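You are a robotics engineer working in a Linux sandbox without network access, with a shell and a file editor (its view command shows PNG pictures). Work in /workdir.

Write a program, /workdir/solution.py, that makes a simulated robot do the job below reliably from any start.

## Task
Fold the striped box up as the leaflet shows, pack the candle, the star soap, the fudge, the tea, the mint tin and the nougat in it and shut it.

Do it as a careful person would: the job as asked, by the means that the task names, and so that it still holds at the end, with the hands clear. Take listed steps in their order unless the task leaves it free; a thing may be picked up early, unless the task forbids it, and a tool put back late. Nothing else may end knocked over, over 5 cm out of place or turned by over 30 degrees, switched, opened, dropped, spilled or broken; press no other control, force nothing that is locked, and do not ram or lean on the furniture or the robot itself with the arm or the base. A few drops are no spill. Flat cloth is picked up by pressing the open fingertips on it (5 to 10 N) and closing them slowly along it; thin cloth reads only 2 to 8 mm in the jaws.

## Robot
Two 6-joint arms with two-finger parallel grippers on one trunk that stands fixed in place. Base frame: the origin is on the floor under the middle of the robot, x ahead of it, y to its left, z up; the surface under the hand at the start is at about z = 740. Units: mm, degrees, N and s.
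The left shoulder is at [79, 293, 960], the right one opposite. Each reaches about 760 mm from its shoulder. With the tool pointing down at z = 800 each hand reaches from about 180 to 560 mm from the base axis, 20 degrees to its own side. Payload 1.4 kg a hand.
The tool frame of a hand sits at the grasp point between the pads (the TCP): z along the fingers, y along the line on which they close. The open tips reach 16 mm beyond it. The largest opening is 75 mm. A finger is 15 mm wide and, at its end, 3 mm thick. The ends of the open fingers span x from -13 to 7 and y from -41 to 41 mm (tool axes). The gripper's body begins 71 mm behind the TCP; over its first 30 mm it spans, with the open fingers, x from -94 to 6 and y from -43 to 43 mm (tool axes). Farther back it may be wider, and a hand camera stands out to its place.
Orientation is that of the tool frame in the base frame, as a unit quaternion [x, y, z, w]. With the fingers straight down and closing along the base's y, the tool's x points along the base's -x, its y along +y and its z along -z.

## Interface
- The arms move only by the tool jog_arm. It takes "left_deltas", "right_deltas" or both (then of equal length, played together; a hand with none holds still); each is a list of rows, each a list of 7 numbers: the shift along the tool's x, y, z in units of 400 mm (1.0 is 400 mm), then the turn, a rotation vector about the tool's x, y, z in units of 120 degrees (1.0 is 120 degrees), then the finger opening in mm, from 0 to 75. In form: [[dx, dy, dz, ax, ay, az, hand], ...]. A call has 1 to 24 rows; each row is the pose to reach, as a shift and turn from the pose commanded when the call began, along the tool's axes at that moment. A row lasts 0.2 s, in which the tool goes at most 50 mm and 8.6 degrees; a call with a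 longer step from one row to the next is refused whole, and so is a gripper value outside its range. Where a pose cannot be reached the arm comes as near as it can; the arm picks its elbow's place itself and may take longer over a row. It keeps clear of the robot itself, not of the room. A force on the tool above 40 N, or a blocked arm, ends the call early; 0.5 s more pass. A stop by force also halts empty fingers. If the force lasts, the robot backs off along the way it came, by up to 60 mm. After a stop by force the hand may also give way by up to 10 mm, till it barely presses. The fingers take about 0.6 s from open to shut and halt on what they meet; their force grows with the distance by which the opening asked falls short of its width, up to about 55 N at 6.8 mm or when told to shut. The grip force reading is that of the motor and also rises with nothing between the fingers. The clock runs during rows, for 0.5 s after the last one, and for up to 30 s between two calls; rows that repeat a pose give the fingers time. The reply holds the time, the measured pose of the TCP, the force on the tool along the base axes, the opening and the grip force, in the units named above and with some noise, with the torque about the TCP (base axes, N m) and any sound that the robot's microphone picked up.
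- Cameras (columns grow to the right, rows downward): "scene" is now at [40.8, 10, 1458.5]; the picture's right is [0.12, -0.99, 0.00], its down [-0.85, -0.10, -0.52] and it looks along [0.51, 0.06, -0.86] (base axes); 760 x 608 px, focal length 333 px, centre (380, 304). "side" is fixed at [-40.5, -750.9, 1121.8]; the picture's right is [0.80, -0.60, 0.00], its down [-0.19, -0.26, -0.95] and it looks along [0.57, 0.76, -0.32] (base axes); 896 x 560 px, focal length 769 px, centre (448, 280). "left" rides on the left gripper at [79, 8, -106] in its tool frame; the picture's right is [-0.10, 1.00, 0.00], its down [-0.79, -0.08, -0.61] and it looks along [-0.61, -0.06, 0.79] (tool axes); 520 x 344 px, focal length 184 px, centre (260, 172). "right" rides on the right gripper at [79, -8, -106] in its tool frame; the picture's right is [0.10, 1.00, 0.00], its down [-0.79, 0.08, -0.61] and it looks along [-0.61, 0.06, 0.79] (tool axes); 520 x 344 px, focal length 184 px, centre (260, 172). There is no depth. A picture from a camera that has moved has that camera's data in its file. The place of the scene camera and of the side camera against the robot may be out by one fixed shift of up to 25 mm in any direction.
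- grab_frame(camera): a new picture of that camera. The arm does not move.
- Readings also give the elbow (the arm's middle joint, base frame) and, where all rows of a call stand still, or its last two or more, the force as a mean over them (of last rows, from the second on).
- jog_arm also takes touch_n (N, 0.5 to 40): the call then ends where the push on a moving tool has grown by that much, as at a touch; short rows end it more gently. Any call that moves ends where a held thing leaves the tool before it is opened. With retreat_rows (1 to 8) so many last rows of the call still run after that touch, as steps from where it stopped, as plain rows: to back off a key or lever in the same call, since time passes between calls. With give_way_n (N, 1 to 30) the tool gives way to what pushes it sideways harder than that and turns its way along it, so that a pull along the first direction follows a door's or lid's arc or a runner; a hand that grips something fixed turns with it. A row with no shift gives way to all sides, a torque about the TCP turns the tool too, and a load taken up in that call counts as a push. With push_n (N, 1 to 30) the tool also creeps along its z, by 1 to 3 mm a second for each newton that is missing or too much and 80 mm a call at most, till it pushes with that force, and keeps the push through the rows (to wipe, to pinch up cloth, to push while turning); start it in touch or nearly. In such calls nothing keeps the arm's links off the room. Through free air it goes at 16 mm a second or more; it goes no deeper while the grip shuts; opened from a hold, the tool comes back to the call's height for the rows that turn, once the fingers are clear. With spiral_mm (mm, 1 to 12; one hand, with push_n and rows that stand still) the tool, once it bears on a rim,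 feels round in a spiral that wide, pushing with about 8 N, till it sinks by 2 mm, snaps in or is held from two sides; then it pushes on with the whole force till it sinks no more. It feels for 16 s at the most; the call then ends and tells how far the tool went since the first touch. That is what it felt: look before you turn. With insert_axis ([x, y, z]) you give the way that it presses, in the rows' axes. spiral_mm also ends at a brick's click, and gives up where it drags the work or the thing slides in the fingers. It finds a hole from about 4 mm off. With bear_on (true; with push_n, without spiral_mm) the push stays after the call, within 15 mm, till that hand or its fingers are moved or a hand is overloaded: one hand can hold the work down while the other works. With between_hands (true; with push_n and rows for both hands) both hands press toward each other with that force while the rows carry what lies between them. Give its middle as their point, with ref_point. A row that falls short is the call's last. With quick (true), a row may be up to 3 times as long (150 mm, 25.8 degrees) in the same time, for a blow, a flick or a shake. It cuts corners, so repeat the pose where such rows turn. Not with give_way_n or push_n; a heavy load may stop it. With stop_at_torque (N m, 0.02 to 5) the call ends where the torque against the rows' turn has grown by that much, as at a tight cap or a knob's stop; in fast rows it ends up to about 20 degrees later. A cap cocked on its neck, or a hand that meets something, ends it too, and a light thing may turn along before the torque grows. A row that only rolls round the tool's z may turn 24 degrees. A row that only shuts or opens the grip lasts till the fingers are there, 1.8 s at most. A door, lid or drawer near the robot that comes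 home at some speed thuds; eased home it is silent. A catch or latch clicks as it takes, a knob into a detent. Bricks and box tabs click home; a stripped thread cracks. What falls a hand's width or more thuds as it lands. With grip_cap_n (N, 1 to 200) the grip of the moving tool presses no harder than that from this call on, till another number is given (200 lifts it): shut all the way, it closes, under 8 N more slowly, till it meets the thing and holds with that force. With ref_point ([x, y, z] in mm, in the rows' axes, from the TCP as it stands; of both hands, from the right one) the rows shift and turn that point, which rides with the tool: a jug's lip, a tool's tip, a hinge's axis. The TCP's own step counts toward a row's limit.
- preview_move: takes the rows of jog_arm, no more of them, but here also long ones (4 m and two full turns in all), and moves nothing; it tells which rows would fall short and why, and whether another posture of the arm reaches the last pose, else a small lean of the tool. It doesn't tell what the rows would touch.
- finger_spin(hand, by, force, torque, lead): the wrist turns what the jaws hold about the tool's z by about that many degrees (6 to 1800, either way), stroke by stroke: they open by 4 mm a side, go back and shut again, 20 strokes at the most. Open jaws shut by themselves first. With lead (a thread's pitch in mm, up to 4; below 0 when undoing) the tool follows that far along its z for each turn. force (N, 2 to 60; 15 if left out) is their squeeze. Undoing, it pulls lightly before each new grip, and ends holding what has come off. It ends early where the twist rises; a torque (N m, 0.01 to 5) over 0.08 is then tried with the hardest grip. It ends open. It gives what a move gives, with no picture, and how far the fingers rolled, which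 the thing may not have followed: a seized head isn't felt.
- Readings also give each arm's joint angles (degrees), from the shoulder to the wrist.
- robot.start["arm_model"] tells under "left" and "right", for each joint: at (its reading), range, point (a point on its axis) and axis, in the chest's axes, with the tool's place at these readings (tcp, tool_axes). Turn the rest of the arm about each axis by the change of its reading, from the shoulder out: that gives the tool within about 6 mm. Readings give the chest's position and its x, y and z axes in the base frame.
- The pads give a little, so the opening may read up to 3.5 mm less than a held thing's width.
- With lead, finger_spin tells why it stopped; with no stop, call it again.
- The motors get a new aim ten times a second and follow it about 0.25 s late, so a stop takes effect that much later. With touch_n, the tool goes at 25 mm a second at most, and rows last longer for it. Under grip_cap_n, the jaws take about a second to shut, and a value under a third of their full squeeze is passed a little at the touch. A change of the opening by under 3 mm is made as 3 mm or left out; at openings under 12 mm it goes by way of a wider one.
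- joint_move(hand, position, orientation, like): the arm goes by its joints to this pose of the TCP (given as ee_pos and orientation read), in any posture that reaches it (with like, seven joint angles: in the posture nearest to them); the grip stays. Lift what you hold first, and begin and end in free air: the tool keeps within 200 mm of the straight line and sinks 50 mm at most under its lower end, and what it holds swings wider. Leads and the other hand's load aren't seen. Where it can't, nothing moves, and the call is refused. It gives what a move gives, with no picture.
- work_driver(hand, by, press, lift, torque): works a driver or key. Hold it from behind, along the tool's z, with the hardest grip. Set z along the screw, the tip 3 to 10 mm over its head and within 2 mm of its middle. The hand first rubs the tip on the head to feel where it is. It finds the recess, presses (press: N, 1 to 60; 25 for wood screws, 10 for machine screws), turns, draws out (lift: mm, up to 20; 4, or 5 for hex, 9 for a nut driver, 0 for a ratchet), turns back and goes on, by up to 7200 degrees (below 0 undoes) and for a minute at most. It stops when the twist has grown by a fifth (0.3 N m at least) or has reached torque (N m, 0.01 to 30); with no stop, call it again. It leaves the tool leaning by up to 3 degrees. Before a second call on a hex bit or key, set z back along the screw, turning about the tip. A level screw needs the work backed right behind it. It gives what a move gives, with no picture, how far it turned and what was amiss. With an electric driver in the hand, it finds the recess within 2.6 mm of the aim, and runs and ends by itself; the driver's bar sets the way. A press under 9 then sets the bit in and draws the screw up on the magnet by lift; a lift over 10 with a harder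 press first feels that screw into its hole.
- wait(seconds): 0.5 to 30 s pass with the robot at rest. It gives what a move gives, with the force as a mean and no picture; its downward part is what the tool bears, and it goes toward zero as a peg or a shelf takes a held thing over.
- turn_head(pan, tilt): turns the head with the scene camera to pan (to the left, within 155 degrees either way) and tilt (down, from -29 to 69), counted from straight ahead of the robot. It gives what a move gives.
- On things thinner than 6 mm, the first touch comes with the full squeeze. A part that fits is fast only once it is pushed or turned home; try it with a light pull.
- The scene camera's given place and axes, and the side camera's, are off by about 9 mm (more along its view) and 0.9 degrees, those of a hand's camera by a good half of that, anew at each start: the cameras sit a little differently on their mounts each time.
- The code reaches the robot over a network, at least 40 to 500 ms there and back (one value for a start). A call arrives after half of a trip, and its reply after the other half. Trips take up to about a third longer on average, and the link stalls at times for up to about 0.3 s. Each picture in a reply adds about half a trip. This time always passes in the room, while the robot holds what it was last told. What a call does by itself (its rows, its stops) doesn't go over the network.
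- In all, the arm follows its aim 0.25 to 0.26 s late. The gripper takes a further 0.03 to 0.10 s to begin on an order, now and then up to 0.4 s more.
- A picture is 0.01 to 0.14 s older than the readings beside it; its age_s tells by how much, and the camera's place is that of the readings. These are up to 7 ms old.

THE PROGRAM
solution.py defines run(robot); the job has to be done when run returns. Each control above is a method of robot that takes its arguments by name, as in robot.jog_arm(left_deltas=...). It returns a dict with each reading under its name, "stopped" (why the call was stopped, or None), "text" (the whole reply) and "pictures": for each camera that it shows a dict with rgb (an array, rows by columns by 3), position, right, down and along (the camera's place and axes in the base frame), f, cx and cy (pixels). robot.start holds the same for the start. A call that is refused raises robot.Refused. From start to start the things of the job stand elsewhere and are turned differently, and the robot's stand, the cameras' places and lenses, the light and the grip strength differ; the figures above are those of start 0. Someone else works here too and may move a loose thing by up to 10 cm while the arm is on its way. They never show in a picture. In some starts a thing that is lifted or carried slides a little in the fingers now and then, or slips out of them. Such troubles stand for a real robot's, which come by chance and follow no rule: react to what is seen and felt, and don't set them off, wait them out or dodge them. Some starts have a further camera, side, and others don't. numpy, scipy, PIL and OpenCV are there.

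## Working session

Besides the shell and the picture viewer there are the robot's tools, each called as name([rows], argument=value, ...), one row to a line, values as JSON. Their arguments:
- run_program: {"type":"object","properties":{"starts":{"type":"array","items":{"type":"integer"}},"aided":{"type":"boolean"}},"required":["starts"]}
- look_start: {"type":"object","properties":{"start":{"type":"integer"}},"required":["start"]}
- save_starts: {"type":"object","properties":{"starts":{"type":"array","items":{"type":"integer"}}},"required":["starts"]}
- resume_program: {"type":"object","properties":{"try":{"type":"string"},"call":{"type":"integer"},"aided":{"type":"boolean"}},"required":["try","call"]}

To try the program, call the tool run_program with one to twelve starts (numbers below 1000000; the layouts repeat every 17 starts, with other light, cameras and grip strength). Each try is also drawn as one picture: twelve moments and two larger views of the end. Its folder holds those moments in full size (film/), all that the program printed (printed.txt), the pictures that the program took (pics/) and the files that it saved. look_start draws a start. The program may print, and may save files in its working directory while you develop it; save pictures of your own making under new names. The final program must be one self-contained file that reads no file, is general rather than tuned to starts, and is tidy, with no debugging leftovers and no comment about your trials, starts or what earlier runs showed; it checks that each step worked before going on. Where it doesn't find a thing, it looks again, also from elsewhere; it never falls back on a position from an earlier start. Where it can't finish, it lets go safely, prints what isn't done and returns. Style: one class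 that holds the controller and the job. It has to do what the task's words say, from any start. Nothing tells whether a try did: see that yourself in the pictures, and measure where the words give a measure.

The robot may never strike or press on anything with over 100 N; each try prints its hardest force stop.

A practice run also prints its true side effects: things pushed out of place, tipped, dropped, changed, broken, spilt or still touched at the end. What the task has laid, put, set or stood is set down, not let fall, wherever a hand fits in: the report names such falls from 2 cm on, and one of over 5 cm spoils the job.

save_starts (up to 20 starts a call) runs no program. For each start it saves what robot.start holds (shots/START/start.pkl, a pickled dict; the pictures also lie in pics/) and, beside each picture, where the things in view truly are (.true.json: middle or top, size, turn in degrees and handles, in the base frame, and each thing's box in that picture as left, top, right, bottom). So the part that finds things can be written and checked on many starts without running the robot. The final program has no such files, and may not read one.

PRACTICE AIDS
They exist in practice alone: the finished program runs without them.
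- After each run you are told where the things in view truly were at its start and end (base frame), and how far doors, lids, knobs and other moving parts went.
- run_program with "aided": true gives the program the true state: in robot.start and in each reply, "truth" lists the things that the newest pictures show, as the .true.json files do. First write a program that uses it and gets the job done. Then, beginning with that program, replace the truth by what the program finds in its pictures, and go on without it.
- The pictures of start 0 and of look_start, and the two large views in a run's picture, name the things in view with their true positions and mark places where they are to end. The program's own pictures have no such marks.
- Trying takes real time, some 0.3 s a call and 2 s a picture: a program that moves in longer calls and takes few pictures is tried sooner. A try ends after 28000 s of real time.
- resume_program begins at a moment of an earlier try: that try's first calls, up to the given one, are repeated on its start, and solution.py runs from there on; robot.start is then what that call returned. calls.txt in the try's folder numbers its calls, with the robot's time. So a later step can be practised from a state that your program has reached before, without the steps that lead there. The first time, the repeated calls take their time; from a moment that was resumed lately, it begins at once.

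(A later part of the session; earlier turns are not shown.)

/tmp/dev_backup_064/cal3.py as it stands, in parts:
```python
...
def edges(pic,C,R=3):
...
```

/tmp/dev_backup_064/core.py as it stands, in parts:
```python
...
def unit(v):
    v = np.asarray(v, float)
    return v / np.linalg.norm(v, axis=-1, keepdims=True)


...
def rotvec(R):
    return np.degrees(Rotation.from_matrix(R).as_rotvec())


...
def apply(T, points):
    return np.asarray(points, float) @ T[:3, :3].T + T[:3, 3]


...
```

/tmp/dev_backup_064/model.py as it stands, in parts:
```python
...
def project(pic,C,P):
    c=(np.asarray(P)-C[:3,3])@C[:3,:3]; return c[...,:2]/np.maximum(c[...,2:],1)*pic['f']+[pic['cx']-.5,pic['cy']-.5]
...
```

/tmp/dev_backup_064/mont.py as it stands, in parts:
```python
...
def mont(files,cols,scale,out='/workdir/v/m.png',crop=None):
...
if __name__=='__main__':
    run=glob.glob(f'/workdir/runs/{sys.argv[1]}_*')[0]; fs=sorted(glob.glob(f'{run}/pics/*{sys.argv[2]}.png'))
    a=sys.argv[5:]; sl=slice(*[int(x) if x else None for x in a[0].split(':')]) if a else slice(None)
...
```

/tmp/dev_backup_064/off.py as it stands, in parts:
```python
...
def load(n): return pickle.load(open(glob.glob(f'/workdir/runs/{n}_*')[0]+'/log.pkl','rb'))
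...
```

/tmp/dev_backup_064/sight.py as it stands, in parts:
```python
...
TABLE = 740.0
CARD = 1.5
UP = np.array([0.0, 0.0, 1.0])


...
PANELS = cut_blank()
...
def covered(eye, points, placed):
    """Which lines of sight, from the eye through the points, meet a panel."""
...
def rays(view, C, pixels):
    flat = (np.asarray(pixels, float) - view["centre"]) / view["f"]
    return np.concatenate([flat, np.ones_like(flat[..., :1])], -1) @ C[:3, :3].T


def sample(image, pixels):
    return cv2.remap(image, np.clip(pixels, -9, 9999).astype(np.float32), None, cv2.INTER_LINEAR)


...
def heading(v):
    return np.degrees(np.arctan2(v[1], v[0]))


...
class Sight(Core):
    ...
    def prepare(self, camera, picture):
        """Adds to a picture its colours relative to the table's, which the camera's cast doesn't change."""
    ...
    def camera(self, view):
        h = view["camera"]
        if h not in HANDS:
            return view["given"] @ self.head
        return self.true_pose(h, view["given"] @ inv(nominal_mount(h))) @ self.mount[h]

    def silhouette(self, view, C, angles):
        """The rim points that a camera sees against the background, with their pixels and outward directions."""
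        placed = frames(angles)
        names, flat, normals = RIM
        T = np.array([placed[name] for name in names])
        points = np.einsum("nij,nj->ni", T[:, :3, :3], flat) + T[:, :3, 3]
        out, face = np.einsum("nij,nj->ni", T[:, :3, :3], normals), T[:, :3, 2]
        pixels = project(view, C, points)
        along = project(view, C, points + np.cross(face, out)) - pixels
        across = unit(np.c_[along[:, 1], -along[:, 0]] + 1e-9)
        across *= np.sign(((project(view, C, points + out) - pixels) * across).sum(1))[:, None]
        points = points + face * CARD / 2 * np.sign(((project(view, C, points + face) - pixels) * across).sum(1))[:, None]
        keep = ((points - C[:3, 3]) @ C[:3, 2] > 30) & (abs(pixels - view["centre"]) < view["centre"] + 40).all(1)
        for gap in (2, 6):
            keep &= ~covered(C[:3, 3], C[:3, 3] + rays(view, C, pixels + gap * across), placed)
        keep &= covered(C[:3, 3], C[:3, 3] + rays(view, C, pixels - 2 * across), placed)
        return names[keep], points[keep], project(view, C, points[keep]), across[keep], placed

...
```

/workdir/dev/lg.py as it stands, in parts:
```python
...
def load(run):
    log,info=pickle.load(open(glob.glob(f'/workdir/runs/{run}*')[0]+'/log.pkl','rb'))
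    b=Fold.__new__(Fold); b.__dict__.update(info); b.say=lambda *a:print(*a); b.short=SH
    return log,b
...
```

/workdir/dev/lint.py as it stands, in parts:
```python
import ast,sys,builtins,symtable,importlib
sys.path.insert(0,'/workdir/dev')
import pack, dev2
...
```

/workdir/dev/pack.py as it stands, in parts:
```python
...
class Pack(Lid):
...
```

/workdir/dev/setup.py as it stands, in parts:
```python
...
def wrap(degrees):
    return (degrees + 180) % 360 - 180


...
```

run_program(starts=[12,10], aided=true)

```text
start 12: the program ran to its end; ended at 630 s after 318 calls; force stops 0; side effects: none; picture: runs/066_start12/film.png
truly, at the start (base frame, mm): striped box middle [349.0, -190.0, 741.0], turned 172.0 degrees; candle middle [415.0, 219.0, 759.0], turned 26.0 degrees; striped box inside top [349.0, -192.0, 742.0], turned 172.0 degrees; star soap middle [479.0, 247.0, 758.0], turned 13.0 degrees; fudge middle [444.0, 144.0, 758.0], turned 109.0 degrees; tea middle [509.0, 170.0, 759.0], turned 28.0 degrees; mint tin middle [474.0, 70.0, 758.0], turned 10.0 degrees; nougat middle [539.0, 96.0, 758.0], turned 116.0 degrees; striped box front wall middle [363.0, -96.0, 741.0], turned to -0.0 degrees (shut 90.0, open 0.0); striped box wall top middle [367.0, -68.0, 741.0], turned to -0.0 degrees (shut 90.0, open 0.0); striped box inner wall middle [371.0, -40.0, 741.0], turned to -0.0 degrees (shut 90.0, open 0.0); striped box right front ear middle [248.0, -78.0, 741.0], turned to -0.0 degrees (shut 90.0, open 0.0); striped box right side middle [233.0, -173.0, 741.0], turned to -0.0 degrees (shut 90.0, open 0.0); treats board middle [477.0, 157.0, 744.0], turned 22.0 degrees; striped box left front ear middle [479.0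, -112.0, 741.0], turned to -0.0 degrees (shut 90.0, open 0.0); striped box left side middle [465.0, -207.0, 741.0], turned to -0.0 degrees (shut 90.0, open 0.0)
truly, at the end (base frame, mm): striped box middle [408.0, -209.0, 741.0], turned 176.0 degrees; candle middle [415.0, 219.0, 759.0], turned 26.0 degrees; striped box inside top [408.0, -210.0, 742.0], turned 176.0 degrees; star soap middle [479.0, 247.0, 758.0], turned 13.0 degrees; fudge middle [444.0, 144.0, 758.0], turned 109.0 degrees; tea middle [509.0, 170.0, 759.0], turned 28.0 degrees; mint tin middle [474.0, 70.0, 758.0], turned 10.0 degrees; nougat middle [539.0, 96.0, 758.0], turned 116.0 degrees; striped box right front ear middle [349.0, -134.0, 769.0], turned to 83.8 degrees (shut 90.0, open 0.0); striped box right side middle [315.0, -202.0, 767.0], turned to 85.9 degrees (shut 90.0, open 0.0); striped box front wall middle [415.0, -113.0, 741.0], turned to 0.3 degrees (shut 90.0, open 0.0); striped box inner wall middle [418.0, -66.0, 761.0], turned to 47.7 degrees (shut 90.0, open 0.0); striped box wall top middle [417.0, -85.0, 741.0], turned to 0.8 degrees (shut 90.0, open 0.0); striped box left front ear middle [478.0, -143.0, 770.0], turned to 83.9 degrees (shut 90.0, open 0.0); striped box left side middle [502.0, -215.0, 767.0], turned to 83.4 degrees (shut 90.0, open 0.0); striped box right back ear middle [308.0, -297.0, 767.0], turned to -0.8 degrees (shut 90.0, open 0.0)
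truly, parts that move: striped box front wall turns from 90 (shut) to 0 (open) degrees: -0 at the start, -5 to 1.5 on the way, 0.3 at the end; striped box wall top turns from 90 (shut) to 0 (open) degrees: -0 at the start, -0.1 to 11.8 on the way, 0.8 at the end; striped box inner wall turns from 90 (shut) to 0 (open) degrees: -0 at the start, -0.1 to 93.2 on the way, 47.7 at the end; striped box right front ear turns from 90 (shut) to 0 (open) degrees: -0 at the start, -14.3 to 150.4 on the way, 83.8 at the end; striped box right side turns from 90 (shut) to 0 (open) degrees: -0 at the start, -0 to 147.7 on the way, 85.9 at the end; striped box left front ear turns from 90 (shut) to 0 (open) degrees: -0 at the start, -10.2 to 151.1 on the way, 83.9 at the end; striped box left side turns from 90 (shut) to 0 (open) degrees: -0 at the start, -0 to 145.7 on the way, 83.4 at the end; striped box back wall turns from 90 (shut) to 0 (open) degrees: -0 at the start, -0.4 to 1.7 on the way, -0.4 at the end

start 10: the program ran to its end; ended at 384 s after 191 calls; force stops 1, the hardest at 40 N; side effects: treats is still touched; treats right side is still touched; picture: runs/066_start10/film.png
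truly, at the start (base frame, mm): striped box middle [390.0, -81.0, 741.0], turned -157.0 degrees; candle middle [294.0, 249.0, 760.0], turned 37.0 degrees; striped box inside top [391.0, -82.0, 742.0], turned -157.0 degrees; star soap middle [352.0, 289.0, 758.0], turned 24.0 degrees; fudge middle [338.0, 182.0, 760.0], turned 120.0 degrees; tea middle [396.0, 220.0, 760.0], turned 39.0 degrees; mint tin middle [381.0, 115.0, 760.0], turned 21.0 degrees; nougat middle [440.0, 153.0, 760.0], turned 127.0 degrees; striped box right front ear middle [245.0, -38.0, 741.0], turned to -0.0 degrees (shut 90.0, open 0.0); striped box front wall middle [352.0, 7.0, 741.0], turned to -0.1 degrees (shut 90.0, open 0.0); striped box wall top middle [341.0, 33.0, 741.0], turned to 0.0 degrees (shut 90.0, open 0.0); striped box inner wall middle [330.0, 59.0, 741.0], turned to 0.0 degrees (shut 90.0, open 0.0); striped box right side middle [283.0, -127.0, 741.0], turned to -0.0 degrees (shut 90.0, open 0.0); treats board middle [367.0, 201.0, 746.0], turned 33.0 degrees; striped box left front ear middle [459.0, 54.0, 741.0], turned to -0.0 degrees (shut 90.0, open 0.0); striped box right back ear middle [321.0, -214.0, 741.0], turned to -0.0 degrees (shut 90.0, open 0.0)
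truly, at the end (base frame, mm): striped box middle [476.0, -175.0, 741.0], turned 174.0 degrees; candle middle [294.0, 248.0, 759.0], turned 37.0 degrees; striped box inside top [476.0, -176.0, 742.0], turned 174.0 degrees; star soap middle [352.0, 289.0, 758.0], turned 24.0 degrees; fudge middle [337.0, 181.0, 758.0], turned 120.0 degrees; tea middle [396.0, 219.0, 759.0], turned 39.0 degrees; mint tin middle [381.0, 115.0, 758.0], turned 21.0 degrees; nougat middle [439.0, 153.0, 758.0], turned 127.0 degrees; striped box right side middle [379.0, -165.0, 766.0], turned to 77.3 degrees (shut 90.0, open 0.0); striped box right front ear middle [390.0, -69.0, 766.0], turned to 0.2 degrees (shut 90.0, open 0.0); striped box right back ear middle [369.0, -259.0, 766.0], turned to 0.2 degrees (shut 90.0, open 0.0); striped box front wall middle [486.0, -80.0, 741.0], turned to 0.3 degrees (shut 90.0, open 0.0); striped box back wall middle [465.0, -270.0, 741.0], turned to 0.1 degrees (shut 90.0, open 0.0); striped box wall top middle [489.0, -52.0, 741.0], turned to -0.1 degrees (shut 90.0, open 0.0); striped box inner wall middle [492.0, -24.0, 741.0], turned to -0.1 degrees (shut 90.0, open 0.0); striped box left side middle [578.0, -186.0, 764.0], turned to 61.7 degrees (shut 90.0, open 0.0)
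truly, parts that move: striped box right front ear turns from 90 (shut) to 0 (open) degrees: -0 at the start, -0 to 0.4 on the way, 0.2 at the end; striped box front wall turns from 90 (shut) to 0 (open) degrees: -0.1 at the start, -0.1 to 0.5 on the way, 0.3 at the end; striped box wall top turns from 90 (shut) to 0 (open) degrees: 0 at the start, -0.1 to 0.1 on the way, -0.1 at the end; striped box inner wall turns from 90 (shut) to 0 (open) degrees: 0 at the start, -0.1 to 0 on the way, -0.1 at the end; striped box right side turns from 90 (shut) to 0 (open) degrees: -0 at the start, -0 to 115.3 on the way, 77.3 at the end; striped box left front ear turns from 90 (shut) to 0 (open) degrees: -0 at the start, -0 to 0.1 on the way, 0.1 at the end; striped box right back ear turns from 90 (shut) to 0 (open) degrees: -0 at the start, -0 to 0.5 on the way, 0.2 at the end; striped box right lid wing turns from 90 (shut) to 0 (open) degrees: -0 at the start, -0 to 0.1 on the way, 0.1 at the end
```

```bash
cd /workdir; dev/L 066 170 | grep -v "^.* pinched"
```

```text
066_start10
23 62s calibrated 6 of 6 [0.4 -0.2] [0.3 -2. 2.6 0.9 0.8 -1.5] [-0.2 -0.2 -0.3 4.2 0.6 2.4]
23 62s bring [398.9 -136.2 740. ] -156.7 [384. -256. 740.] 198.0 0.0
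24 62s pin [335. 235.3 749. ] 55.6 5
68 198s calibrated 10 of 10 [0.4 -0.1] [-0.2 -1.8 2.2 1.1 1. -1.5] [-0.4 -0.7 0.5 4.1 0.7 2.4]
68 198s DONE prepare the work [379 -167 0 y-158 t0]
71 206s see right 1.00 121 [-1.2 0.1 -0.2] -0.4 fs 0>-1~3(0)
77 216s stroke -1 None tip [-96.3 -3.9 18.9] e [2.9 -3.9 -3.4] F [-1. 1. 10.] w 54.5 0.1 fs=16 [378 -168 0 y-158 t0]
81 221s see right 0.99 118 [1.7 -1.4 0.1] 0.4 fs 11>15~3(16)
86 229s stroke 15 None tip [-93.8 -4. 17.5] e [1.9 -4. -3.4] F [-3. 1. 9.] w 49.4 0.0 fs=61 [370 -172 0 y-157 t0]
90 234s see right 1.00 109 [7.8 -0.2 -0.2] 0.7 fs 27>27~3(27)
95 243s stroke 27 None tip [-88. -4.5 15.2] e [1.6 -4.5 -3.5] F [-3. -1. 9.] w 41.5 0.2 fs=86 [365 -175 0 y-157 t0]
99 247s see right 1.00 107 [6. -0.2 -0. ] 0.6 fs 39>41~2(41)
105 258s stroke 41 130 tip [-70.1 -1.8 7.7] e [1.4 -1.8 -1.4] F [1. -0. 13.] w 20.9 0.1 fs=129 [367 -175 0 y-157 t0]
109 262s see right 1.00 105 [-2.1 0.9 0.2] 0.0 fs 70>66~1(65)
109 262s DONE raise the far side fs=65 [367 -175 0 y-156 t0]
109 262s bring [371.5 -231.6 740. ] -157.4 [368. -232. 740.] 195.0 38.4879
117 276s see right 1.00 122 [-1.4 2.4 0.6] 0.7
119 280s see right 1.00 119 [1.2 -2.3 0.6] 0.3 ns 0>-1~3(0)
126 291s stroke -1 None tip [97.3 -0.2 20.2] e [-1.9 -0.2 -4.7] F [6. 1. 7.] w 54.0 0.1 ns=7 fs=64 [391 -172 0 y-179 t0]
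130 295s see right 1.00 119 [-4.2 0.9 0.4] -0.5 ns 11>7~3(7)
136 305s stroke 7 None tip [96.6 -0.7 19.9] e [-1.7 -0.7 -4.8] F [5. 2. 6.] w 53.3 0.0 ns=12 fs=64 [400 -172 0 y-179 t0]
140 310s see right 1.00 118 [-9.4 -1. 0.3] -0.5 ns 19>11~3(12)
146 320s stroke 11 None tip [95.9 -0.5 19.5] e [-1.2 -0.5 -4.8] F [5. 1. 7.] w 52.3 0.0 ns=15 fs=64 [411 -171 0 y-180 t0]
150 324s see right 1.00 116 [-10.7 -0.2 0.2] -0.5 ns 23>15~3(15)
156 334s stroke 15 None tip [94.4 -1.2 18.3] e [-1.6 -1.2 -5.2] F [5. 2. 8.] w 49.2 0.1 ns=47 fs=64 [425 -172 0 y179 t0]
160 339s see right 1.00 116 [-14.9 -1.5 0.4] -1.0 ns 27>14~3(16)
166 349s stroke 14 None tip [94.8 -0.8 18.1] e [-1.3 -0.8 -5.3] F [6. 2. 5.] w 49.2 0.1 ns=54 fs=64 [439 -173 0 y178 t0]
170 353s see right 1.00 96 [-13.6 0. 0.1] -0.9 ns 26>24~3(24)
176 364s stroke 24 None tip [91.8 -0.7 16.5] e [0.2 -0.7 -5.1] F [6. 1. 8.] w 44.6 3.4 ns=67 fs=64 [454 -174 0 y178 t0]
180 368s see right 1.00 88 [-14.6 0.3 0.3] -0.9 ns 36>31~3(29)
187 380s # ['stopped in row 9 (right hand): the force on the tool passed its limit at 40 N (the readings are from after the stop); the commanded pose is now the 
189 382s TROUBLE the right hand can't reach [388. -172. 785.] [21. 68. 54. 88. 74. -71.] ns=115 fs=62 [464 -175 0 y176 t0]
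190 383s TROUBLE the right hand can't reach [370. -169. 838.] [22. 59. 60. 92. 73. -69.] ns=98 fs=62 [469 -175 0 y175 t0]
191 384s TROUBLE the right hand can't reach [370. -166. 838.] [22. 59. 60. 91. 73. -66.] ns=77 fs=62 [476 -175 0 y174 t0]
191 384s TROUBLE the right hand can't reach [370. -166. 838.] [22. 59. 60. 91. 73. -66.] ns=77 fs=62 [476 -175 0 y174 t0]
191 384s ack (most recent call last): | dev2 44, in run | dev2 53, in job | pack 14
066_start12
23 66s calibrated 6 of 6 [0.1 -0.3] [0.3 -1. 1.2 0.5 0.5 -0.4] [-1.2 -0.3 -0.4 2.5 -1.3 1.3]
23 66s bring [331.8 -250.6 740. ] 171.5 [384. -256. 740.] 249.0 43.8387
61 196s calibrated 10 of 10 [0.2 0. ] [-0.2 -1.7 2.1 0.3 0.4 -0.7] [-0.8 -1.4 1.2 2. -1.4 2. ]
61 196s DONE prepare the work [394 -194 0 y172 t0]
63 201s see right 0.99 132 [-1.4 0.5 0.6] -0.2 fs 0>-3~3(0)
69 212s stroke -3 None tip [-97.1 -1.6 19.1] e [2.1 -1.6 -3.4] F [-1. 1. 12.] w 54.0 0.1 fs=50 [390 -193 0 y172 t0]
73 217s see right 0.99 133 [5.1 -2.5 0.8] 0.7 fs 9>20~2(20)
78 227s stroke 20 None tip [-93.4 -3.6 17. ] e [0.3 -3.6 -3.2] F [-3. -0. 9.] w 47.2 1.8 fs=62 [378 -193 0 y173 t0]
82 232s see right 1.00 130 [12. -1.2 0.7] 1.1 fs 32>26~3(27)
87 242s stroke 26 None tip [-86.9 -0.6 15.8] e [3.2 -0.6 -3.1] F [1. 0. 14.] w 43.9 0.1 fs=94 [377 -193 0 y173 t0]
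91 247s see right 0.99 129 [1.2 -0.4 0.6] -0.0 fs 38>46~2(47)
97 258s stroke 46 130 tip [-68.8 -1.8 9.1] e [0.6 -1.8 -0.7] F [1. 0. 16.] w 24.1 0.1 fs=130 [379 -193 0 y173 t0]
101 263s see right 0.99 128 [-1.5 0.5 0.7] -0.0 fs 70>66~2(66)
101 263s DONE raise the far side fs=66 [378 -193 0 y173 t0]
101 263s bring [356.6 -250.1 740. ] 173.0 [368. -248. 740.] 201.0 37.245
109 278s see right 0.99 105 [3.9 2.4 1.7] -0.6
111 282s see right 0.97 120 [0.4 -3.4 -0. ] -0.4 ns 0>-3~3(0)
118 295s stroke -3 None tip [98.8 -0.7 22.6] e [-0.4 -0.7 -3.4] F [5. 2. 8.] w 55.1 0.0 ns=12 fs=66 [380 -190 0 y180 t0]
122 300s see right 0.99 123 [-1.3 2.3 -0.3] 0.1 ns 9>13~3(12)
128 311s stroke 13 None tip [96.5 -0.8 20.8] e [-0. -0.8 -3.6] F [5. 1. 7.] w 49.7 0.0 ns=20 fs=66 [389 -191 0 y179 t0]
132 316s see right 0.96 118 [-10.3 0.7 -0.2] -0.9 ns 25>21~3(20)
138 327s stroke 21 None tip [93.9 -0.2 20. ] e [0.9 -0.2 -2.9] F [6. 1. 7.] w 47.5 0.3 ns=62 fs=66 [400 -192 0 y178 t0]
142 332s see right 0.96 117 [-10.5 1.6 -0.1] -0.7 ns 33>31~3(27)
149 345s stroke 31 130 tip [75.3 0.8 8.8] e [0. 0.8 -1.1] F [3. 2. 11.] w 17.6 0.0 ns=126 fs=65 [399 -193 0 y178 t0]
153 350s see right 0.98 118 [1.4 -0.9 0.4] -0.0 ns 70>66~2(63)
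153 350s DONE raise the near side ns=63 fs=65 [400 -193 0 y178 t0]
160 362s see right 0.99 71 [-0. -5.5 0. ] -0.8 ns 66>68~3(63)
170 376s pushed over tip [64. 1.6 19.6] e [3.3 1.6 -0.1] F [5. 1. 6.] w 0.0 41.3 nfe=-14 ns=148 fs=65 nbe=-15 [400 -193 0 y178 t0]
174 381s see right 0.91 89 [-0.4 0.6 0. ] 1.4 ns 86>87~2(85) nfe -10>-2~1(-1) nbe -10>-3~2(-1)
176 386s see right 0.99 89 [-2.2 5.4 -0.3] -0.3 fs 66>66~1(65)
186 400s pushed over tip [-68.6 -0.7 19.9] e [-3.9 -0.7 -0.5] F [-2. -0. 4.] w 0.0 45.5 ns=85 ffe=-10 fs=146 fbe=-10 [400 -193 0 y178 t0]
190 404s see right 0.92 91 [1.6 -3.8 0.7] 0.2 fs 86>87~1(85) ffe -10>-9~2(-1) fbe -10>-4~2(-1)
192 408s DONE set the sides upright ns=85 fs=85 [399 -193 0 y178 t0]
195 412s see right 0.66 139 [-5.9 0.7 -1. ] 0.1 inner 0>2~3(0)
202 428s stroke 2 None tip [41.5 -129.8 20.2] e [1.5 2.6 -4.7] F [2. -2. 11.] w 53.3 0.1 inner=8 ns=85 fs=84 [400 -199 0 y179 t0]
206 433s see right 0.74 127 [2. 6.6 -0.2] -0.2 inner 14>8~3(8)
212 445s stroke 8 None tip [39.8 -131.3 20.5] e [-0.2 0.1 -2.9] F [-0. -4. 10.] w 53.6 3.0 top=10 inner=47 ns=85 fs=84 [401 -204 0 y179 t0]
216 449s see right 0.71 125 [-1. 6.1 -0.1] 0.5 inner 20>19~3(19)
222 461s stroke 19 None tip [40.3 -123.6 17.6] e [0.3 3.9 -4.8] F [2. 1. 16.] w 47.5 0.1 top=12 inner=78 ns=85 fs=84 [401 -205 0 y179 t0]
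226 467s see right 0.78 137 [0.3 1.1 -0.1] 0.1 inner 31>37~2(37)
233 480s stroke 37 105 tip [40. -112.9 8.4] e [-0. 1.6 -2.1] F [-0. -1. 15.] w 32.8 0.0 top=11 inner=93 ns=85 fs=84 [400 -203 0 y179 t0]
237 486s see right 0.85 135 [1.2 -0.3 -0.1] -0.6 inner 53>46~1(48)
237 486s DONE bend the inner wall inner=48 ns=85 fs=84 [400 -204 0 y178 t0]
246 512s # ['stopped in row 12 (right hand): the held thing left the tool; the commanded pose is now the measured one']
250 523s twisted near front ear tip [77.2 -36.2 35.5] e [1.6 -0.4 -0.6] F [-2. -2. -1.] w 1.4 21.8 front=-5 inner=55 nfe=150 fs=84 back=2 [397 -208 2 y176 t2]
258 534s see right 0.72 139 [-9.1 -1.4 -0.7] -2.8
258 534s DONE fold the near front ear inner=48 nfe=84 ns=86 fs=84 back=2 [398 -206 0 y177 t0]
269 576s twisted far front ear tip [-69.7 -28.9 35.8] e [2.7 0.6 -0.3] F [-3. -0. 0.] w 1.4 26.0 inner=48 nfe=84 ns=86 ffe=151 [408 -208 0 y176 t0]
276 587s # ['left hand out of reach, approached as far as the arm can: row 1 (row 1: the arm would meet the other arm; short by 7.0 mm and 0.0 degrees)']
278 589s TROUBLE left hand out of reach, approached as far as the arm can: row 1 (row 1: the arm would meet the other arm; short by 7.0 mm and 0.0 degrees) inner=48 nfe=8
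280 591s # ['left hand out of reach, approached as far as the arm can: row 1 (row 1: the arm would meet the other arm; short by 6.0 mm and 0.0 degrees)']
283 594s # ['left hand out of reach, approached as far as the arm can: row 1 (row 1: the arm would meet the other arm; short by 21.0 mm and 0.0 degrees)']
288 599s # ['left hand out of reach, approached as far as the arm can: row 1 (row 1: the arm would meet the other arm; short by 5.0 mm and 0.0 degrees)']
290 601s TROUBLE left hand out of reach, approached as far as the arm can: row 1 (row 1: the arm would meet the other arm; short by 5.0 mm and 0.0 degrees) inner=48 nfe=8
292 604s # ['left hand out of reach, approached as far as the arm can: row 2 (row 2: the arm would meet the other arm; short by 10.0 mm and 0.0 degrees)']
295 606s # ['left hand out of reach, approached as far as the arm can: row 1 (row 1: the arm would meet the other arm; short by 14.0 mm and 0.0 degrees)']
299 611s tight swing left -18.0 -5.9
300 613s # ['left hand out of reach, approached as far as the arm can: row 1 (row 1: the arm would meet the other arm; short by 7.0 mm and 1.0 degrees)']
302 615s TROUBLE left hand out of reach, approached as far as the arm can: row 1 (row 1: the arm would meet the other arm; short by 7.0 mm and 1.0 degrees) inner=48 nfe=8
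303 616s # ['left hand out of reach, approached as far as the arm can: row 1 (row 1: the arm would meet the other arm; short by 4.0 mm and 0.0 degrees)']
307 620s # ['right hand out of reach, approached as far as the arm can: row 2 (row 2: the arm would meet the other arm; short by 4.0 mm and 0.0 degrees)']
309 621s tight swing left -24.2 -3.4
310 623s # ['left hand out of reach, approached as far as the arm can: row 1 (row 1: the arm would meet the other arm; short by 22.0 mm and 0.0 degrees)']
312 625s TROUBLE left hand out of reach, approached as far as the arm can: row 1 (row 1: the arm would meet the other arm; short by 22.0 mm and 0.0 degrees) inner=48 nfe=
313 626s # ['left hand out of reach, approached as far as the arm can: row 1 (row 1: the arm would meet the other arm; short by 7.0 mm and 0.0 degrees)']
316 629s # ['right hand out of reach, approached as far as the arm can: row 2 (row 2: the arm would meet the other arm; short by 7.0 mm and 0.0 degrees)']
317 630s REFUSED joint_move it found no way there; nothing moved
317 630s ll last): | dev2 44, in run | dev2 53, in job | pack 141, in attempt | Fil
```

```bash
cd /workdir/dev && cat > O <<'EOF_PY'
#!/usr/bin/env python
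# overlay of the model (as believed just after the picture) : O RUN n1,n2,.. cols scale
import sys,glob,pickle; sys.path.insert(0,'/workdir/dev')
from pack import *
from mont import mont
d=glob.glob(f'/workdir/runs/{sys.argv[1]}')[0]; log,extra=pickle.load(open(d+'/log.pkl','rb'))
b=Pack.__new__(Pack); b.__dict__.update(extra); ims=[]
for n in map(int,sys.argv[2].split(',')):
    i=next(i for i,e in enumerate(log) if e['n']>=n and e['pic']); e=log[i]; nx=log[min(i+1,len(log)-1)]
    (cam,pic),=e['pic'].items(); b.state=e['state']; view=b.prepare(cam,pic); C=inv(nx['box'])@b.camera(view)
    im=cv2.resize(np.asarray(pic['rgb'])[...,::-1],None,fx=2,fy=2,interpolation=cv2.INTER_CUBIC)
    names,points,pixels,across,placed=b.silhouette(view,C,nx['angles'])
    if len(points):
        shift,found,op=b.edges(view,pixels,across,3)
        for p,s,f,o in zip(pixels,shift,found,op):
            cv2.circle(im,tuple((p*2+.5).astype(int)),2,(0,160,0) if f and abs(s)<1.5 and o else (0,0,255) if o else (255,0,0),-1)
    if cam=='scene':
        c=(project(view,C,[0,40,0])*2).astype(int); c=np.clip(c,(260,172),(1520-260,1216-172)); im=cv2.resize(im[c[1]-172:c[1]+172,c[0]-260:c[0]+260],None,fx=2,fy=2)
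    ims.append(cv2.putText(np.ascontiguousarray(im),f"{e['n']} {cam}",(3,30),0,1,(0,0,255),2))
mont(ims,int(sys.argv[3]),float(sys.argv[4]))
EOF_PY
chmod +x O; cat mont.py; ./O 066_start12 195,258 2 0.7
```

```text
import sys,glob,cv2,numpy as np
def mont(files,cols,scale,out='/workdir/v/m.png',crop=None):
    ims=[]
    for f in files:
        im=cv2.imread(f) if isinstance(f,str) else f
        if crop: im=im[crop[1]:crop[3],crop[0]:crop[2]]
        im=cv2.resize(im,None,fx=scale,fy=scale,interpolation=cv2.INTER_AREA if scale<1 else cv2.INTER_CUBIC)
        if isinstance(f,str): cv2.putText(im,f.split('/')[-1][:-4],(3,14),0,0.5,(0,0,255),1)
        ims.append(im)
    h=max(i.shape[0] for i in ims); w=max(i.shape[1] for i in ims)
    ims=[cv2.copyMakeBorder(i,0,h-i.shape[0],0,w-i.shape[1],0) for i in ims]
    while len(ims)%cols: ims.append(ims[0]*0)
    cv2.imwrite(out,np.vstack([np.hstack(ims[i:i+cols]) for i in range(0,len(ims),cols)]))
if __name__=='__main__':
    run=glob.glob(f'/workdir/runs/{sys.argv[1]}_*')[0]; fs=sorted(glob.glob(f'{run}/pics/*{sys.argv[2]}.png'))
    a=sys.argv[5:]; sl=slice(*[int(x) if x else None for x in a[0].split(':')]) if a else slice(None)
    crop=[int(x) for x in a[1].split(',')] if len(a)>1 else None
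    print(len(fs)); mont(fs[sl],int(sys.argv[3]),float(sys.argv[4]),crop=crop)
```

View /workdir/v/m.png

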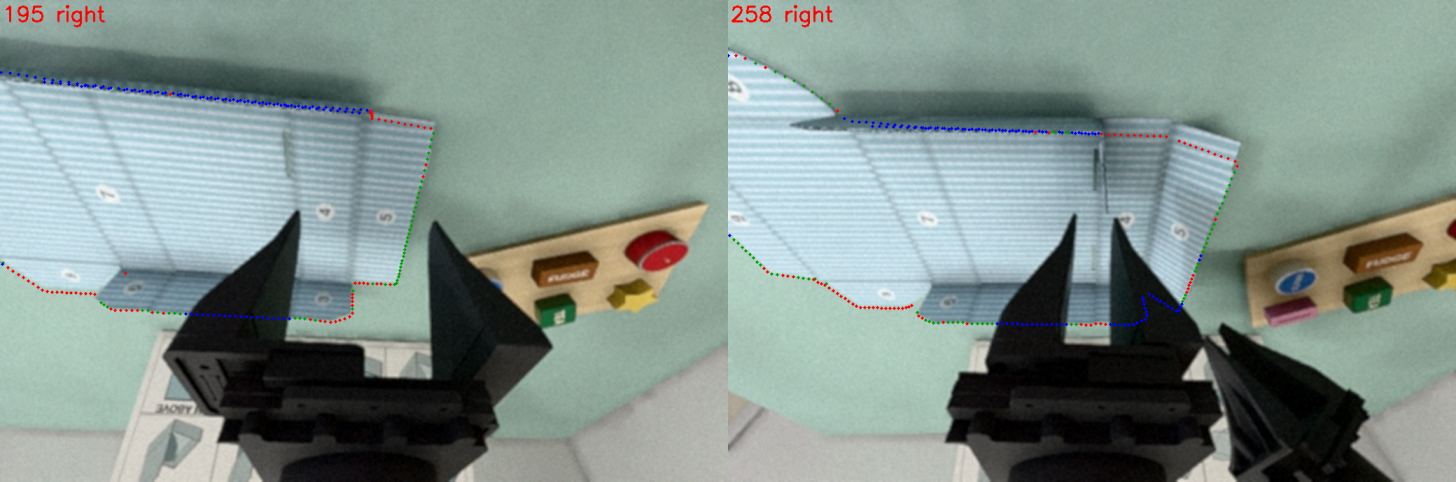

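```bash
cd /workdir/dev && cat > /tmp/fit1.py <<'EOF_PY'
import sys,glob,pickle; sys.path.insert(0,'/workdir/dev')
from pack import *
from mont import mont
np.set_printoptions(precision=1,suppress=True,linewidth=200)
d='/workdir/runs/066_start12'; log,extra=pickle.load(open(d+'/log.pkl','rb'))
b=Pack.__new__(Pack); b.__dict__.update(extra); ims=[]
for n in (195,258):
    e=next(e for e in log if e['n']>=n and e['pic']); (cam,pic),=e['pic'].items(); b.state=e['state']; view=b.prepare(cam,pic); C=inv(e['box'])@b.camera(view)
    ang={**e['angles'],**e['ang']}
    print({k:round(v) for k,v in e['angles'].items() if abs(v)>1}, {k:round(v) for k,v in e['ang'].items() if abs(v)>1})
    pivot=apply(inv(e['box']),b.tip(cam))*[1,1,0]
    for spread in (12,12,1,.3,.3,3),(12,12,5,2,2,3):
        f=b.fit(view,C,ang,spread,{},pivot,(22,14,9,6,4,3,3)); m=C@inv(f['C']); print(n,round(f['share'],2),f['count'],apply(m,pivot)-pivot,rotvec(m[:3,:3]))
    im=cv2.resize(np.asarray(pic['rgb'])[...,::-1],None,fx=3,fy=3,interpolation=cv2.INTER_CUBIC)
    names,points,pixels,across,placed=b.silhouette(view,f['C'],ang); shift,found,op=b.edges(view,pixels,across,3)
    for p,s,g,o in zip(pixels,shift,found,op): cv2.circle(im,tuple((p*3+1).astype(int)),2,(0,160,0) if g and abs(s)<1.5 and o else (0,0,255) if o else (255,0,0),-1)
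    ims.append(im[100:560,:1200]); ims.append(cv2.cvtColor(cv2.resize(((view['paler']+.05)*1100).clip(0,255).astype(np.uint8),None,fx=3,fy=3),cv2.COLOR_GRAY2BGR)[100:560,:1200])
mont(ims,2,0.65)
EOF_PY
python /tmp/fit1.py
```

```text
{'near side': 87, 'near front ear': -2, 'near back ear': -3, 'far side': 87, 'far front ear': -9, 'far back ear': -4} {'near side': 85, 'far side': 85}
195 0.53 133 [-6.3  0.2 -1.4] [-0.1 -0.4 -0.1]
195 0.68 150 [-6.5 -0.2 -1.2] [ 0.2 -1.7 -0.3]
{'inner': 46, 'near side': 87, 'near front ear': 91, 'near back ear': -3, 'far side': 89, 'far front ear': -4, 'far back ear': -3} {'inner': 48, 'near front ear': 84, 'near side': 86, 'far side': 84, 'back': 2}
258 0.55 111 [-9.7 -3.2 -1.9] [-0.7 -0.6 -2.9]
258 0.59 132 [-9.2 -4.2 -3.2] [ 0.  -2.3 -2.3]
```

View /workdir/v/m.png

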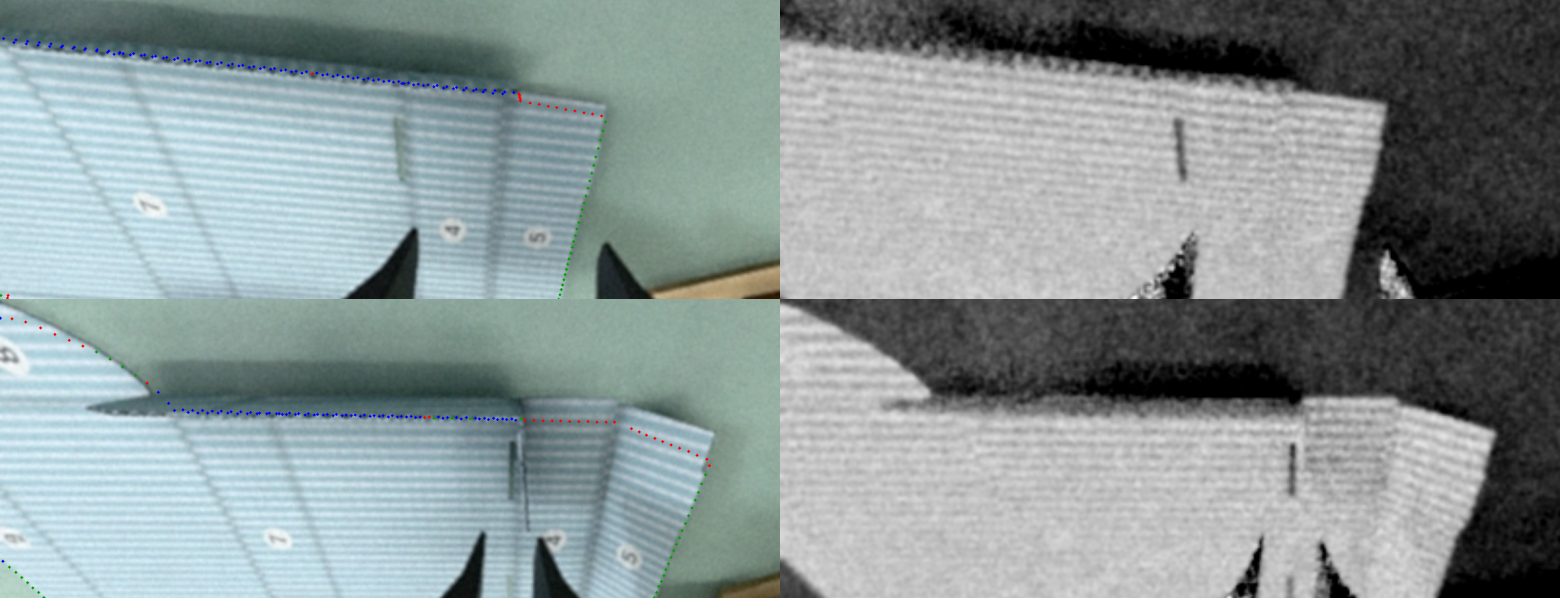

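```bash
cd /workdir/dev && cat > evfit.py <<'EOF_PY'
import sys,glob,pickle; sys.path.insert(0,'/workdir/dev')
from pack import *
np.set_printoptions(precision=1,suppress=True,linewidth=200)
def cases(runs,every=1):
    for d in runs:
        log,extra=pickle.load(open(f'/workdir/runs/{d}/log.pkl','rb'))
        b=Pack.__new__(Pack); b.__dict__.update(extra); out=[]
        for e in [e for e in log if e['pic'] and e['box'] is not None and e['tb'] and max(e['angles'].values())>50 and e['tb']['tilt']<2][::every]:
            (cam,pic),=e['pic'].items()
            if cam in('side','left'): continue
            b.state=e['state']; out.append((e,b.prepare(cam,pic)))
        yield d,b,out
def score(b,out,verbose=False):
    rows=[]
    for e,view in out:
        b.state=e['state']; cam=view['camera']; C=inv(e['box'])@b.camera(view)
        pivot=apply(inv(e['box']),b.tip(cam))*[1,1,0] if cam in HANDS else np.zeros(3)
        free={k:4 for k,v in e['angles'].items() if abs(v)>4}
        ang={k:(e['ang'].get(k,v)+ (3 if k in free else 0)) for k,v in e['angles'].items()}
        f=b.fit(view,C,ang,(12,12,1,.3,.3,3),free,pivot,(22,14,9,6,4,3,3)); B=e['box']@C@inv(f['C'])
        rows.append([e['n'],f['share'],f['count'],*(B[:2,3]-e['tb']['centre'][:2]),wrap(heading(B[:3,0])-e['tb']['yaw']),np.mean([abs(f['angles'][k]-e['ang'][k]) for k in free if k in e['ang']] or [0])])
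    r=np.array(rows); r[:,3:6]-=np.median(r[:,3:6],0)
    if verbose: print(r)
    return f'n {len(r)} share mean {r[:,1].mean():.2f} min {r[:,1].min():.2f} count {r[:,2].mean():.0f} rms {np.sqrt((r[:,3:6]**2).mean(0))} max {abs(r[:,3:6]).max(0)} ang {r[:,6].mean():.1f}'
EOF_PY
cat > /tmp/fit2.py <<'EOF_PY'
import sys; sys.path.insert(0,'/workdir/dev')
from evfit import *
old=Pack.edges
def make(limit,gate):
  def edges(view, pixels, across, reach):
        spots = pixels[:, None] + across[:, None] * np.arange(-reach - 3, reach + 4)[:, None]
        profile=sample(view["paler"], spots)
        step = cv2.filter2D(profile, -1, np.array([[1, 1, 1, 0, -1, -1, -1]]) / 3)[:, 3:-3]
        beyond = cv2.filter2D(profile, -1, np.array([[0, 0, 0, 0, 0, 1, 1]]) / 2)[:, 3:-3]
        clear = cv2.erode(sample(view["lit"], spots), np.ones((1, 7)))[:, 3:-3] > 0.99
        step = step * clear
        rows, best = np.arange(len(step)), np.clip((step * (beyond<limit) * np.hanning(6 * reach + 1)[2 * reach:4 * reach + 1]).argmax(1), 1, 2 * reach - 1)
        before, peak, after = step[rows, best - 1], step[rows, best], step[rows, best + 1]
        shift = best - reach + np.clip(0.5 * (before - after) / np.minimum(before - 2 * peak + after, -1e-6), -1, 1)
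        green = np.linalg.norm(sample(view["chroma"], spots[:, -2:-1])[:, 0], axis=1) < 0.07
        on_card = sample(view["card"], spots[:, -2:-1])[:, 0] > 0.5
        found=(peak > 0.045)&(beyond[rows,best]<limit)
        if gate: found&=beyond[rows,best]>gate
        return shift, found, clear[:, reach] & (green | on_card)
  return edges
for d,b,out in cases(['066_start12','042_start7','042_start11','066_start10']):
    print(d)
    for name,f in (('old',old),('.035',make(.035,0)),('.02',make(.02,0)),('.03 noshadow',make(.03,-.03))):
        Pack.edges=staticmethod(f); print('  ',name,score(b,out[-12:]))
EOF_PY
python /tmp/fit2.py
```

```text
066_start12
   old n 12 share mean 0.85 min 0.58 count 116 rms [3.6 1.7 0.5] max [9.  3.  0.9] ang 2.6
   .035 n 12 share mean 0.87 min 0.70 count 115 rms [2.1 1.6 0.5] max [6.2 2.8 1.2] ang 2.4
   .02 n 12 share mean 0.87 min 0.70 count 114 rms [1.  1.6 0.4] max [1.6 2.8 1. ] ang 2.3
   .03 noshadow n 12 share mean 0.79 min 0.56 count 96 rms [2.1 1.6 0.6] max [5.3 3.  1. ] ang 2.3
042_start7
   old n 12 share mean 0.86 min 0.20 count 99 rms [20.7  1.   0.5] max [53.7  2.   1.6] ang 2.0
   .035 n 12 share mean 0.79 min 0.18 count 91 rms [18.7  1.1  0.6] max [51.3  1.8  1.4] ang 2.0
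   .02 n 12 share mean 0.86 min 0.19 count 98 rms [17.   1.   0.6] max [51.5  1.9  1.6] ang 1.9
   .03 noshadow n 12 share mean 0.77 min 0.18 count 85 rms [18.6  1.2  0.5] max [51.1  1.8  1.1] ang 2.0
042_start11
   old n 12 share mean 0.97 min 0.96 count 118 rms [0.6 1.2 0.2] max [1.1 2.4 0.6] ang 2.0
   .035 n 12 share mean 0.97 min 0.93 count 117 rms [0.6 1.2 0.2] max [1.1 2.5 0.6] ang 2.0
   .02 n 12 share mean 0.85 min 0.75 count 102 rms [0.7 1.2 0.2] max [1.2 2.5 0.6] ang 2.0
   .03 noshadow n 12 share mean 0.95 min 0.92 count 108 rms [0.5 1.2 0.2] max [1.  2.4 0.6] ang 2.0
066_start10
   old n 9 share mean 1.00 min 0.99 count 111 rms [0.4 1.4 0.4] max [1.1 2.9 0.5] ang 0.9
   .035 n 9 share mean 1.00 min 0.99 count 110 rms [0.4 1.4 0.4] max [1.1 2.9 0.5] ang 0.9
   .02 n 9 share mean 1.00 min 0.99 count 110 rms [0.4 1.4 0.4] max [1.  2.9 0.5] ang 0.9
   .03 noshadow n 9 share mean 0.94 min 0.85 count 101 rms [0.2 1.4 0.5] max [0.4 3.  0.9] ang 0.8
```

```bash
cd /workdir/dev && python - <<'EOF_PY'
p='sight.py'; s=open(p).read()
s=s.replace('''        keep &= covered(C[:3, 3], C[:3, 3] + rays(view, C, pixels - 2 * across), placed)
''','''        inside = C[:3, 3] + rays(view, C, pixels - 2 * across)
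        facing = lambda name, T: T[:3, 2] @ unit(C[:3, 3] - apply(T, [*np.mean(PANELS[name][3], 0), 0]))
        dim = {name: T for name, T in placed.items() if abs(T[2, 2]) < 0.5 and -DIM[0] < facing(name, T) < DIM[1]}
        keep &= covered(C[:3, 3], inside, placed) & ~covered(C[:3, 3], inside, dim) & ~np.isin(names, list(dim))
''').replace("CARD = 1.5\n","CARD = 1.5\nDIM=[0.35,0.15]\n")
open(p,'w').write(s)
EOF_PY
cat > /tmp/fit3.py <<'EOF_PY'
import sys; sys.path.insert(0,'/workdir/dev')
from evfit import *
exec(open('/tmp/fit2.py').read().split('for d,b,out')[0].split('import *')[1])
for d,b,out in cases(['066_start12','042_start12','042_start11','048_start12','064_start12']):
    print(d)
    for name,f,dim in (('old',old,(0,0)),('old',old,(.35,.15)),('.04',make(.04,0),(.35,.15)),('.04',make(.04,0),(.6,.15)),('.04',make(.04,0),(1,.15))):
        DIM[:]=dim; Pack.edges=staticmethod(f); print('  ',name,dim,score(b,out[-10:]))
EOF_PY
python /tmp/fit3.py
```

```text
066_start12
   old (0, 0) n 10 share mean 0.83 min 0.58 count 115 rms [3.6 1.4 0.5] max [7.9 3.3 1.1] ang 2.5
   old (0.35, 0.15) n 10 share mean 0.94 min 0.86 count 95 rms [0.7 1.3 0.6] max [1.4 3.2 1.1] ang 2.1
   .04 (0.35, 0.15) n 10 share mean 0.93 min 0.86 count 95 rms [0.7 1.3 0.6] max [1.3 3.1 1.1] ang 2.0
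   .04 (0.6, 0.15) n 10 share mean 0.93 min 0.86 count 95 rms [0.7 1.3 0.6] max [1.3 3.1 1.1] ang 2.0
   .04 (1, 0.15) n 10 share mean 0.93 min 0.86 count 95 rms [0.7 1.3 0.6] max [1.3 3.1 1.1] ang 2.0
042_start12
   old (0, 0) n 10 share mean 0.90 min 0.83 count 141 rms [0.7 1.3 0.4] max [1.7 2.4 0.8] ang 2.1
   old (0.35, 0.15) n 10 share mean 0.92 min 0.87 count 129 rms [0.6 1.5 0.4] max [1.  2.4 0.7] ang 2.3
   .04 (0.35, 0.15) n 10 share mean 0.92 min 0.87 count 129 rms [0.6 1.5 0.4] max [1.  2.4 0.7] ang 2.3
   .04 (0.6, 0.15) n 10 share mean 0.92 min 0.87 count 129 rms [0.6 1.5 0.4] max [1.  2.4 0.7] ang 2.3
   .04 (1, 0.15) n 10 share mean 0.92 min 0.87 count 129 rms [0.6 1.5 0.4] max [1.  2.4 0.7] ang 2.3
042_start11
   old (0, 0) n 10 share mean 0.97 min 0.96 count 117 rms [0.6 1.2 0.3] max [1.1 2.4 0.7] ang 2.0
   old (0.35, 0.15) n 10 share mean 0.97 min 0.96 count 117 rms [0.6 1.2 0.3] max [1.1 2.4 0.7] ang 2.0
   .04 (0.35, 0.15) n 10 share mean 0.97 min 0.94 count 117 rms [0.6 1.3 0.3] max [1.1 2.5 0.7] ang 2.0
   .04 (0.6, 0.15) n 10 share mean 0.97 min 0.94 count 117 rms [0.6 1.3 0.3] max [1.1 2.5 0.7] ang 2.0
   .04 (1, 0.15) n 10 share mean 0.97 min 0.94 count 117 rms [0.6 1.3 0.3] max [1.1 2.5 0.7] ang 2.0
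048_start12
   old (0, 0) n 3 share mean 0.97 min 0.95 count 219 rms [1.1 0.6 0.6] max [1.7 1.1 0.9] ang 2.4
   old (0.35, 0.15) n 3 share mean 0.98 min 0.96 count 184 rms [1.1 0.7 0.5] max [1.9 1.1 0.8] ang 2.6
   .04 (0.35, 0.15) n 3 share mean 0.97 min 0.95 count 183 rms [1.1 0.7 0.5] max [1.9 1.2 0.8] ang 2.6
   .04 (0.6, 0.15) n 3 share mean 0.97 min 0.95 count 183 rms [1.1 0.7 0.5] max [1.9 1.2 0.8] ang 2.6
   .04 (1, 0.15) n 3 share mean 0.97 min 0.95 count 183 rms [1.1 0.7 0.5] max [1.9 1.2 0.8] ang 2.6
064_start12
   old (0, 0) n 10 share mean 0.89 min 0.87 count 405 rms [0.3 0.1 0.1] max [0.4 0.3 0.3] ang 2.7
   old (0.35, 0.15) n 10 share mean 0.84 min 0.80 count 243 rms [0.3 1.1 0.2] max [0.5 3.2 0.5] ang 2.7
   .04 (0.35, 0.15) n 10 share mean 0.83 min 0.76 count 238 rms [0.3 1.1 0.2] max [0.5 3.1 0.4] ang 2.7
   .04 (0.6, 0.15) n 10 share mean 0.86 min 0.79 count 142 rms [0.5 0.4 0.3] max [1.3 1.  0.8] ang 2.5
   .04 (1, 0.15) n 10 share mean 0.86 min 0.79 count 142 rms [0.5 0.4 0.3] max [1.3 1.  0.8] ang 2.5
```

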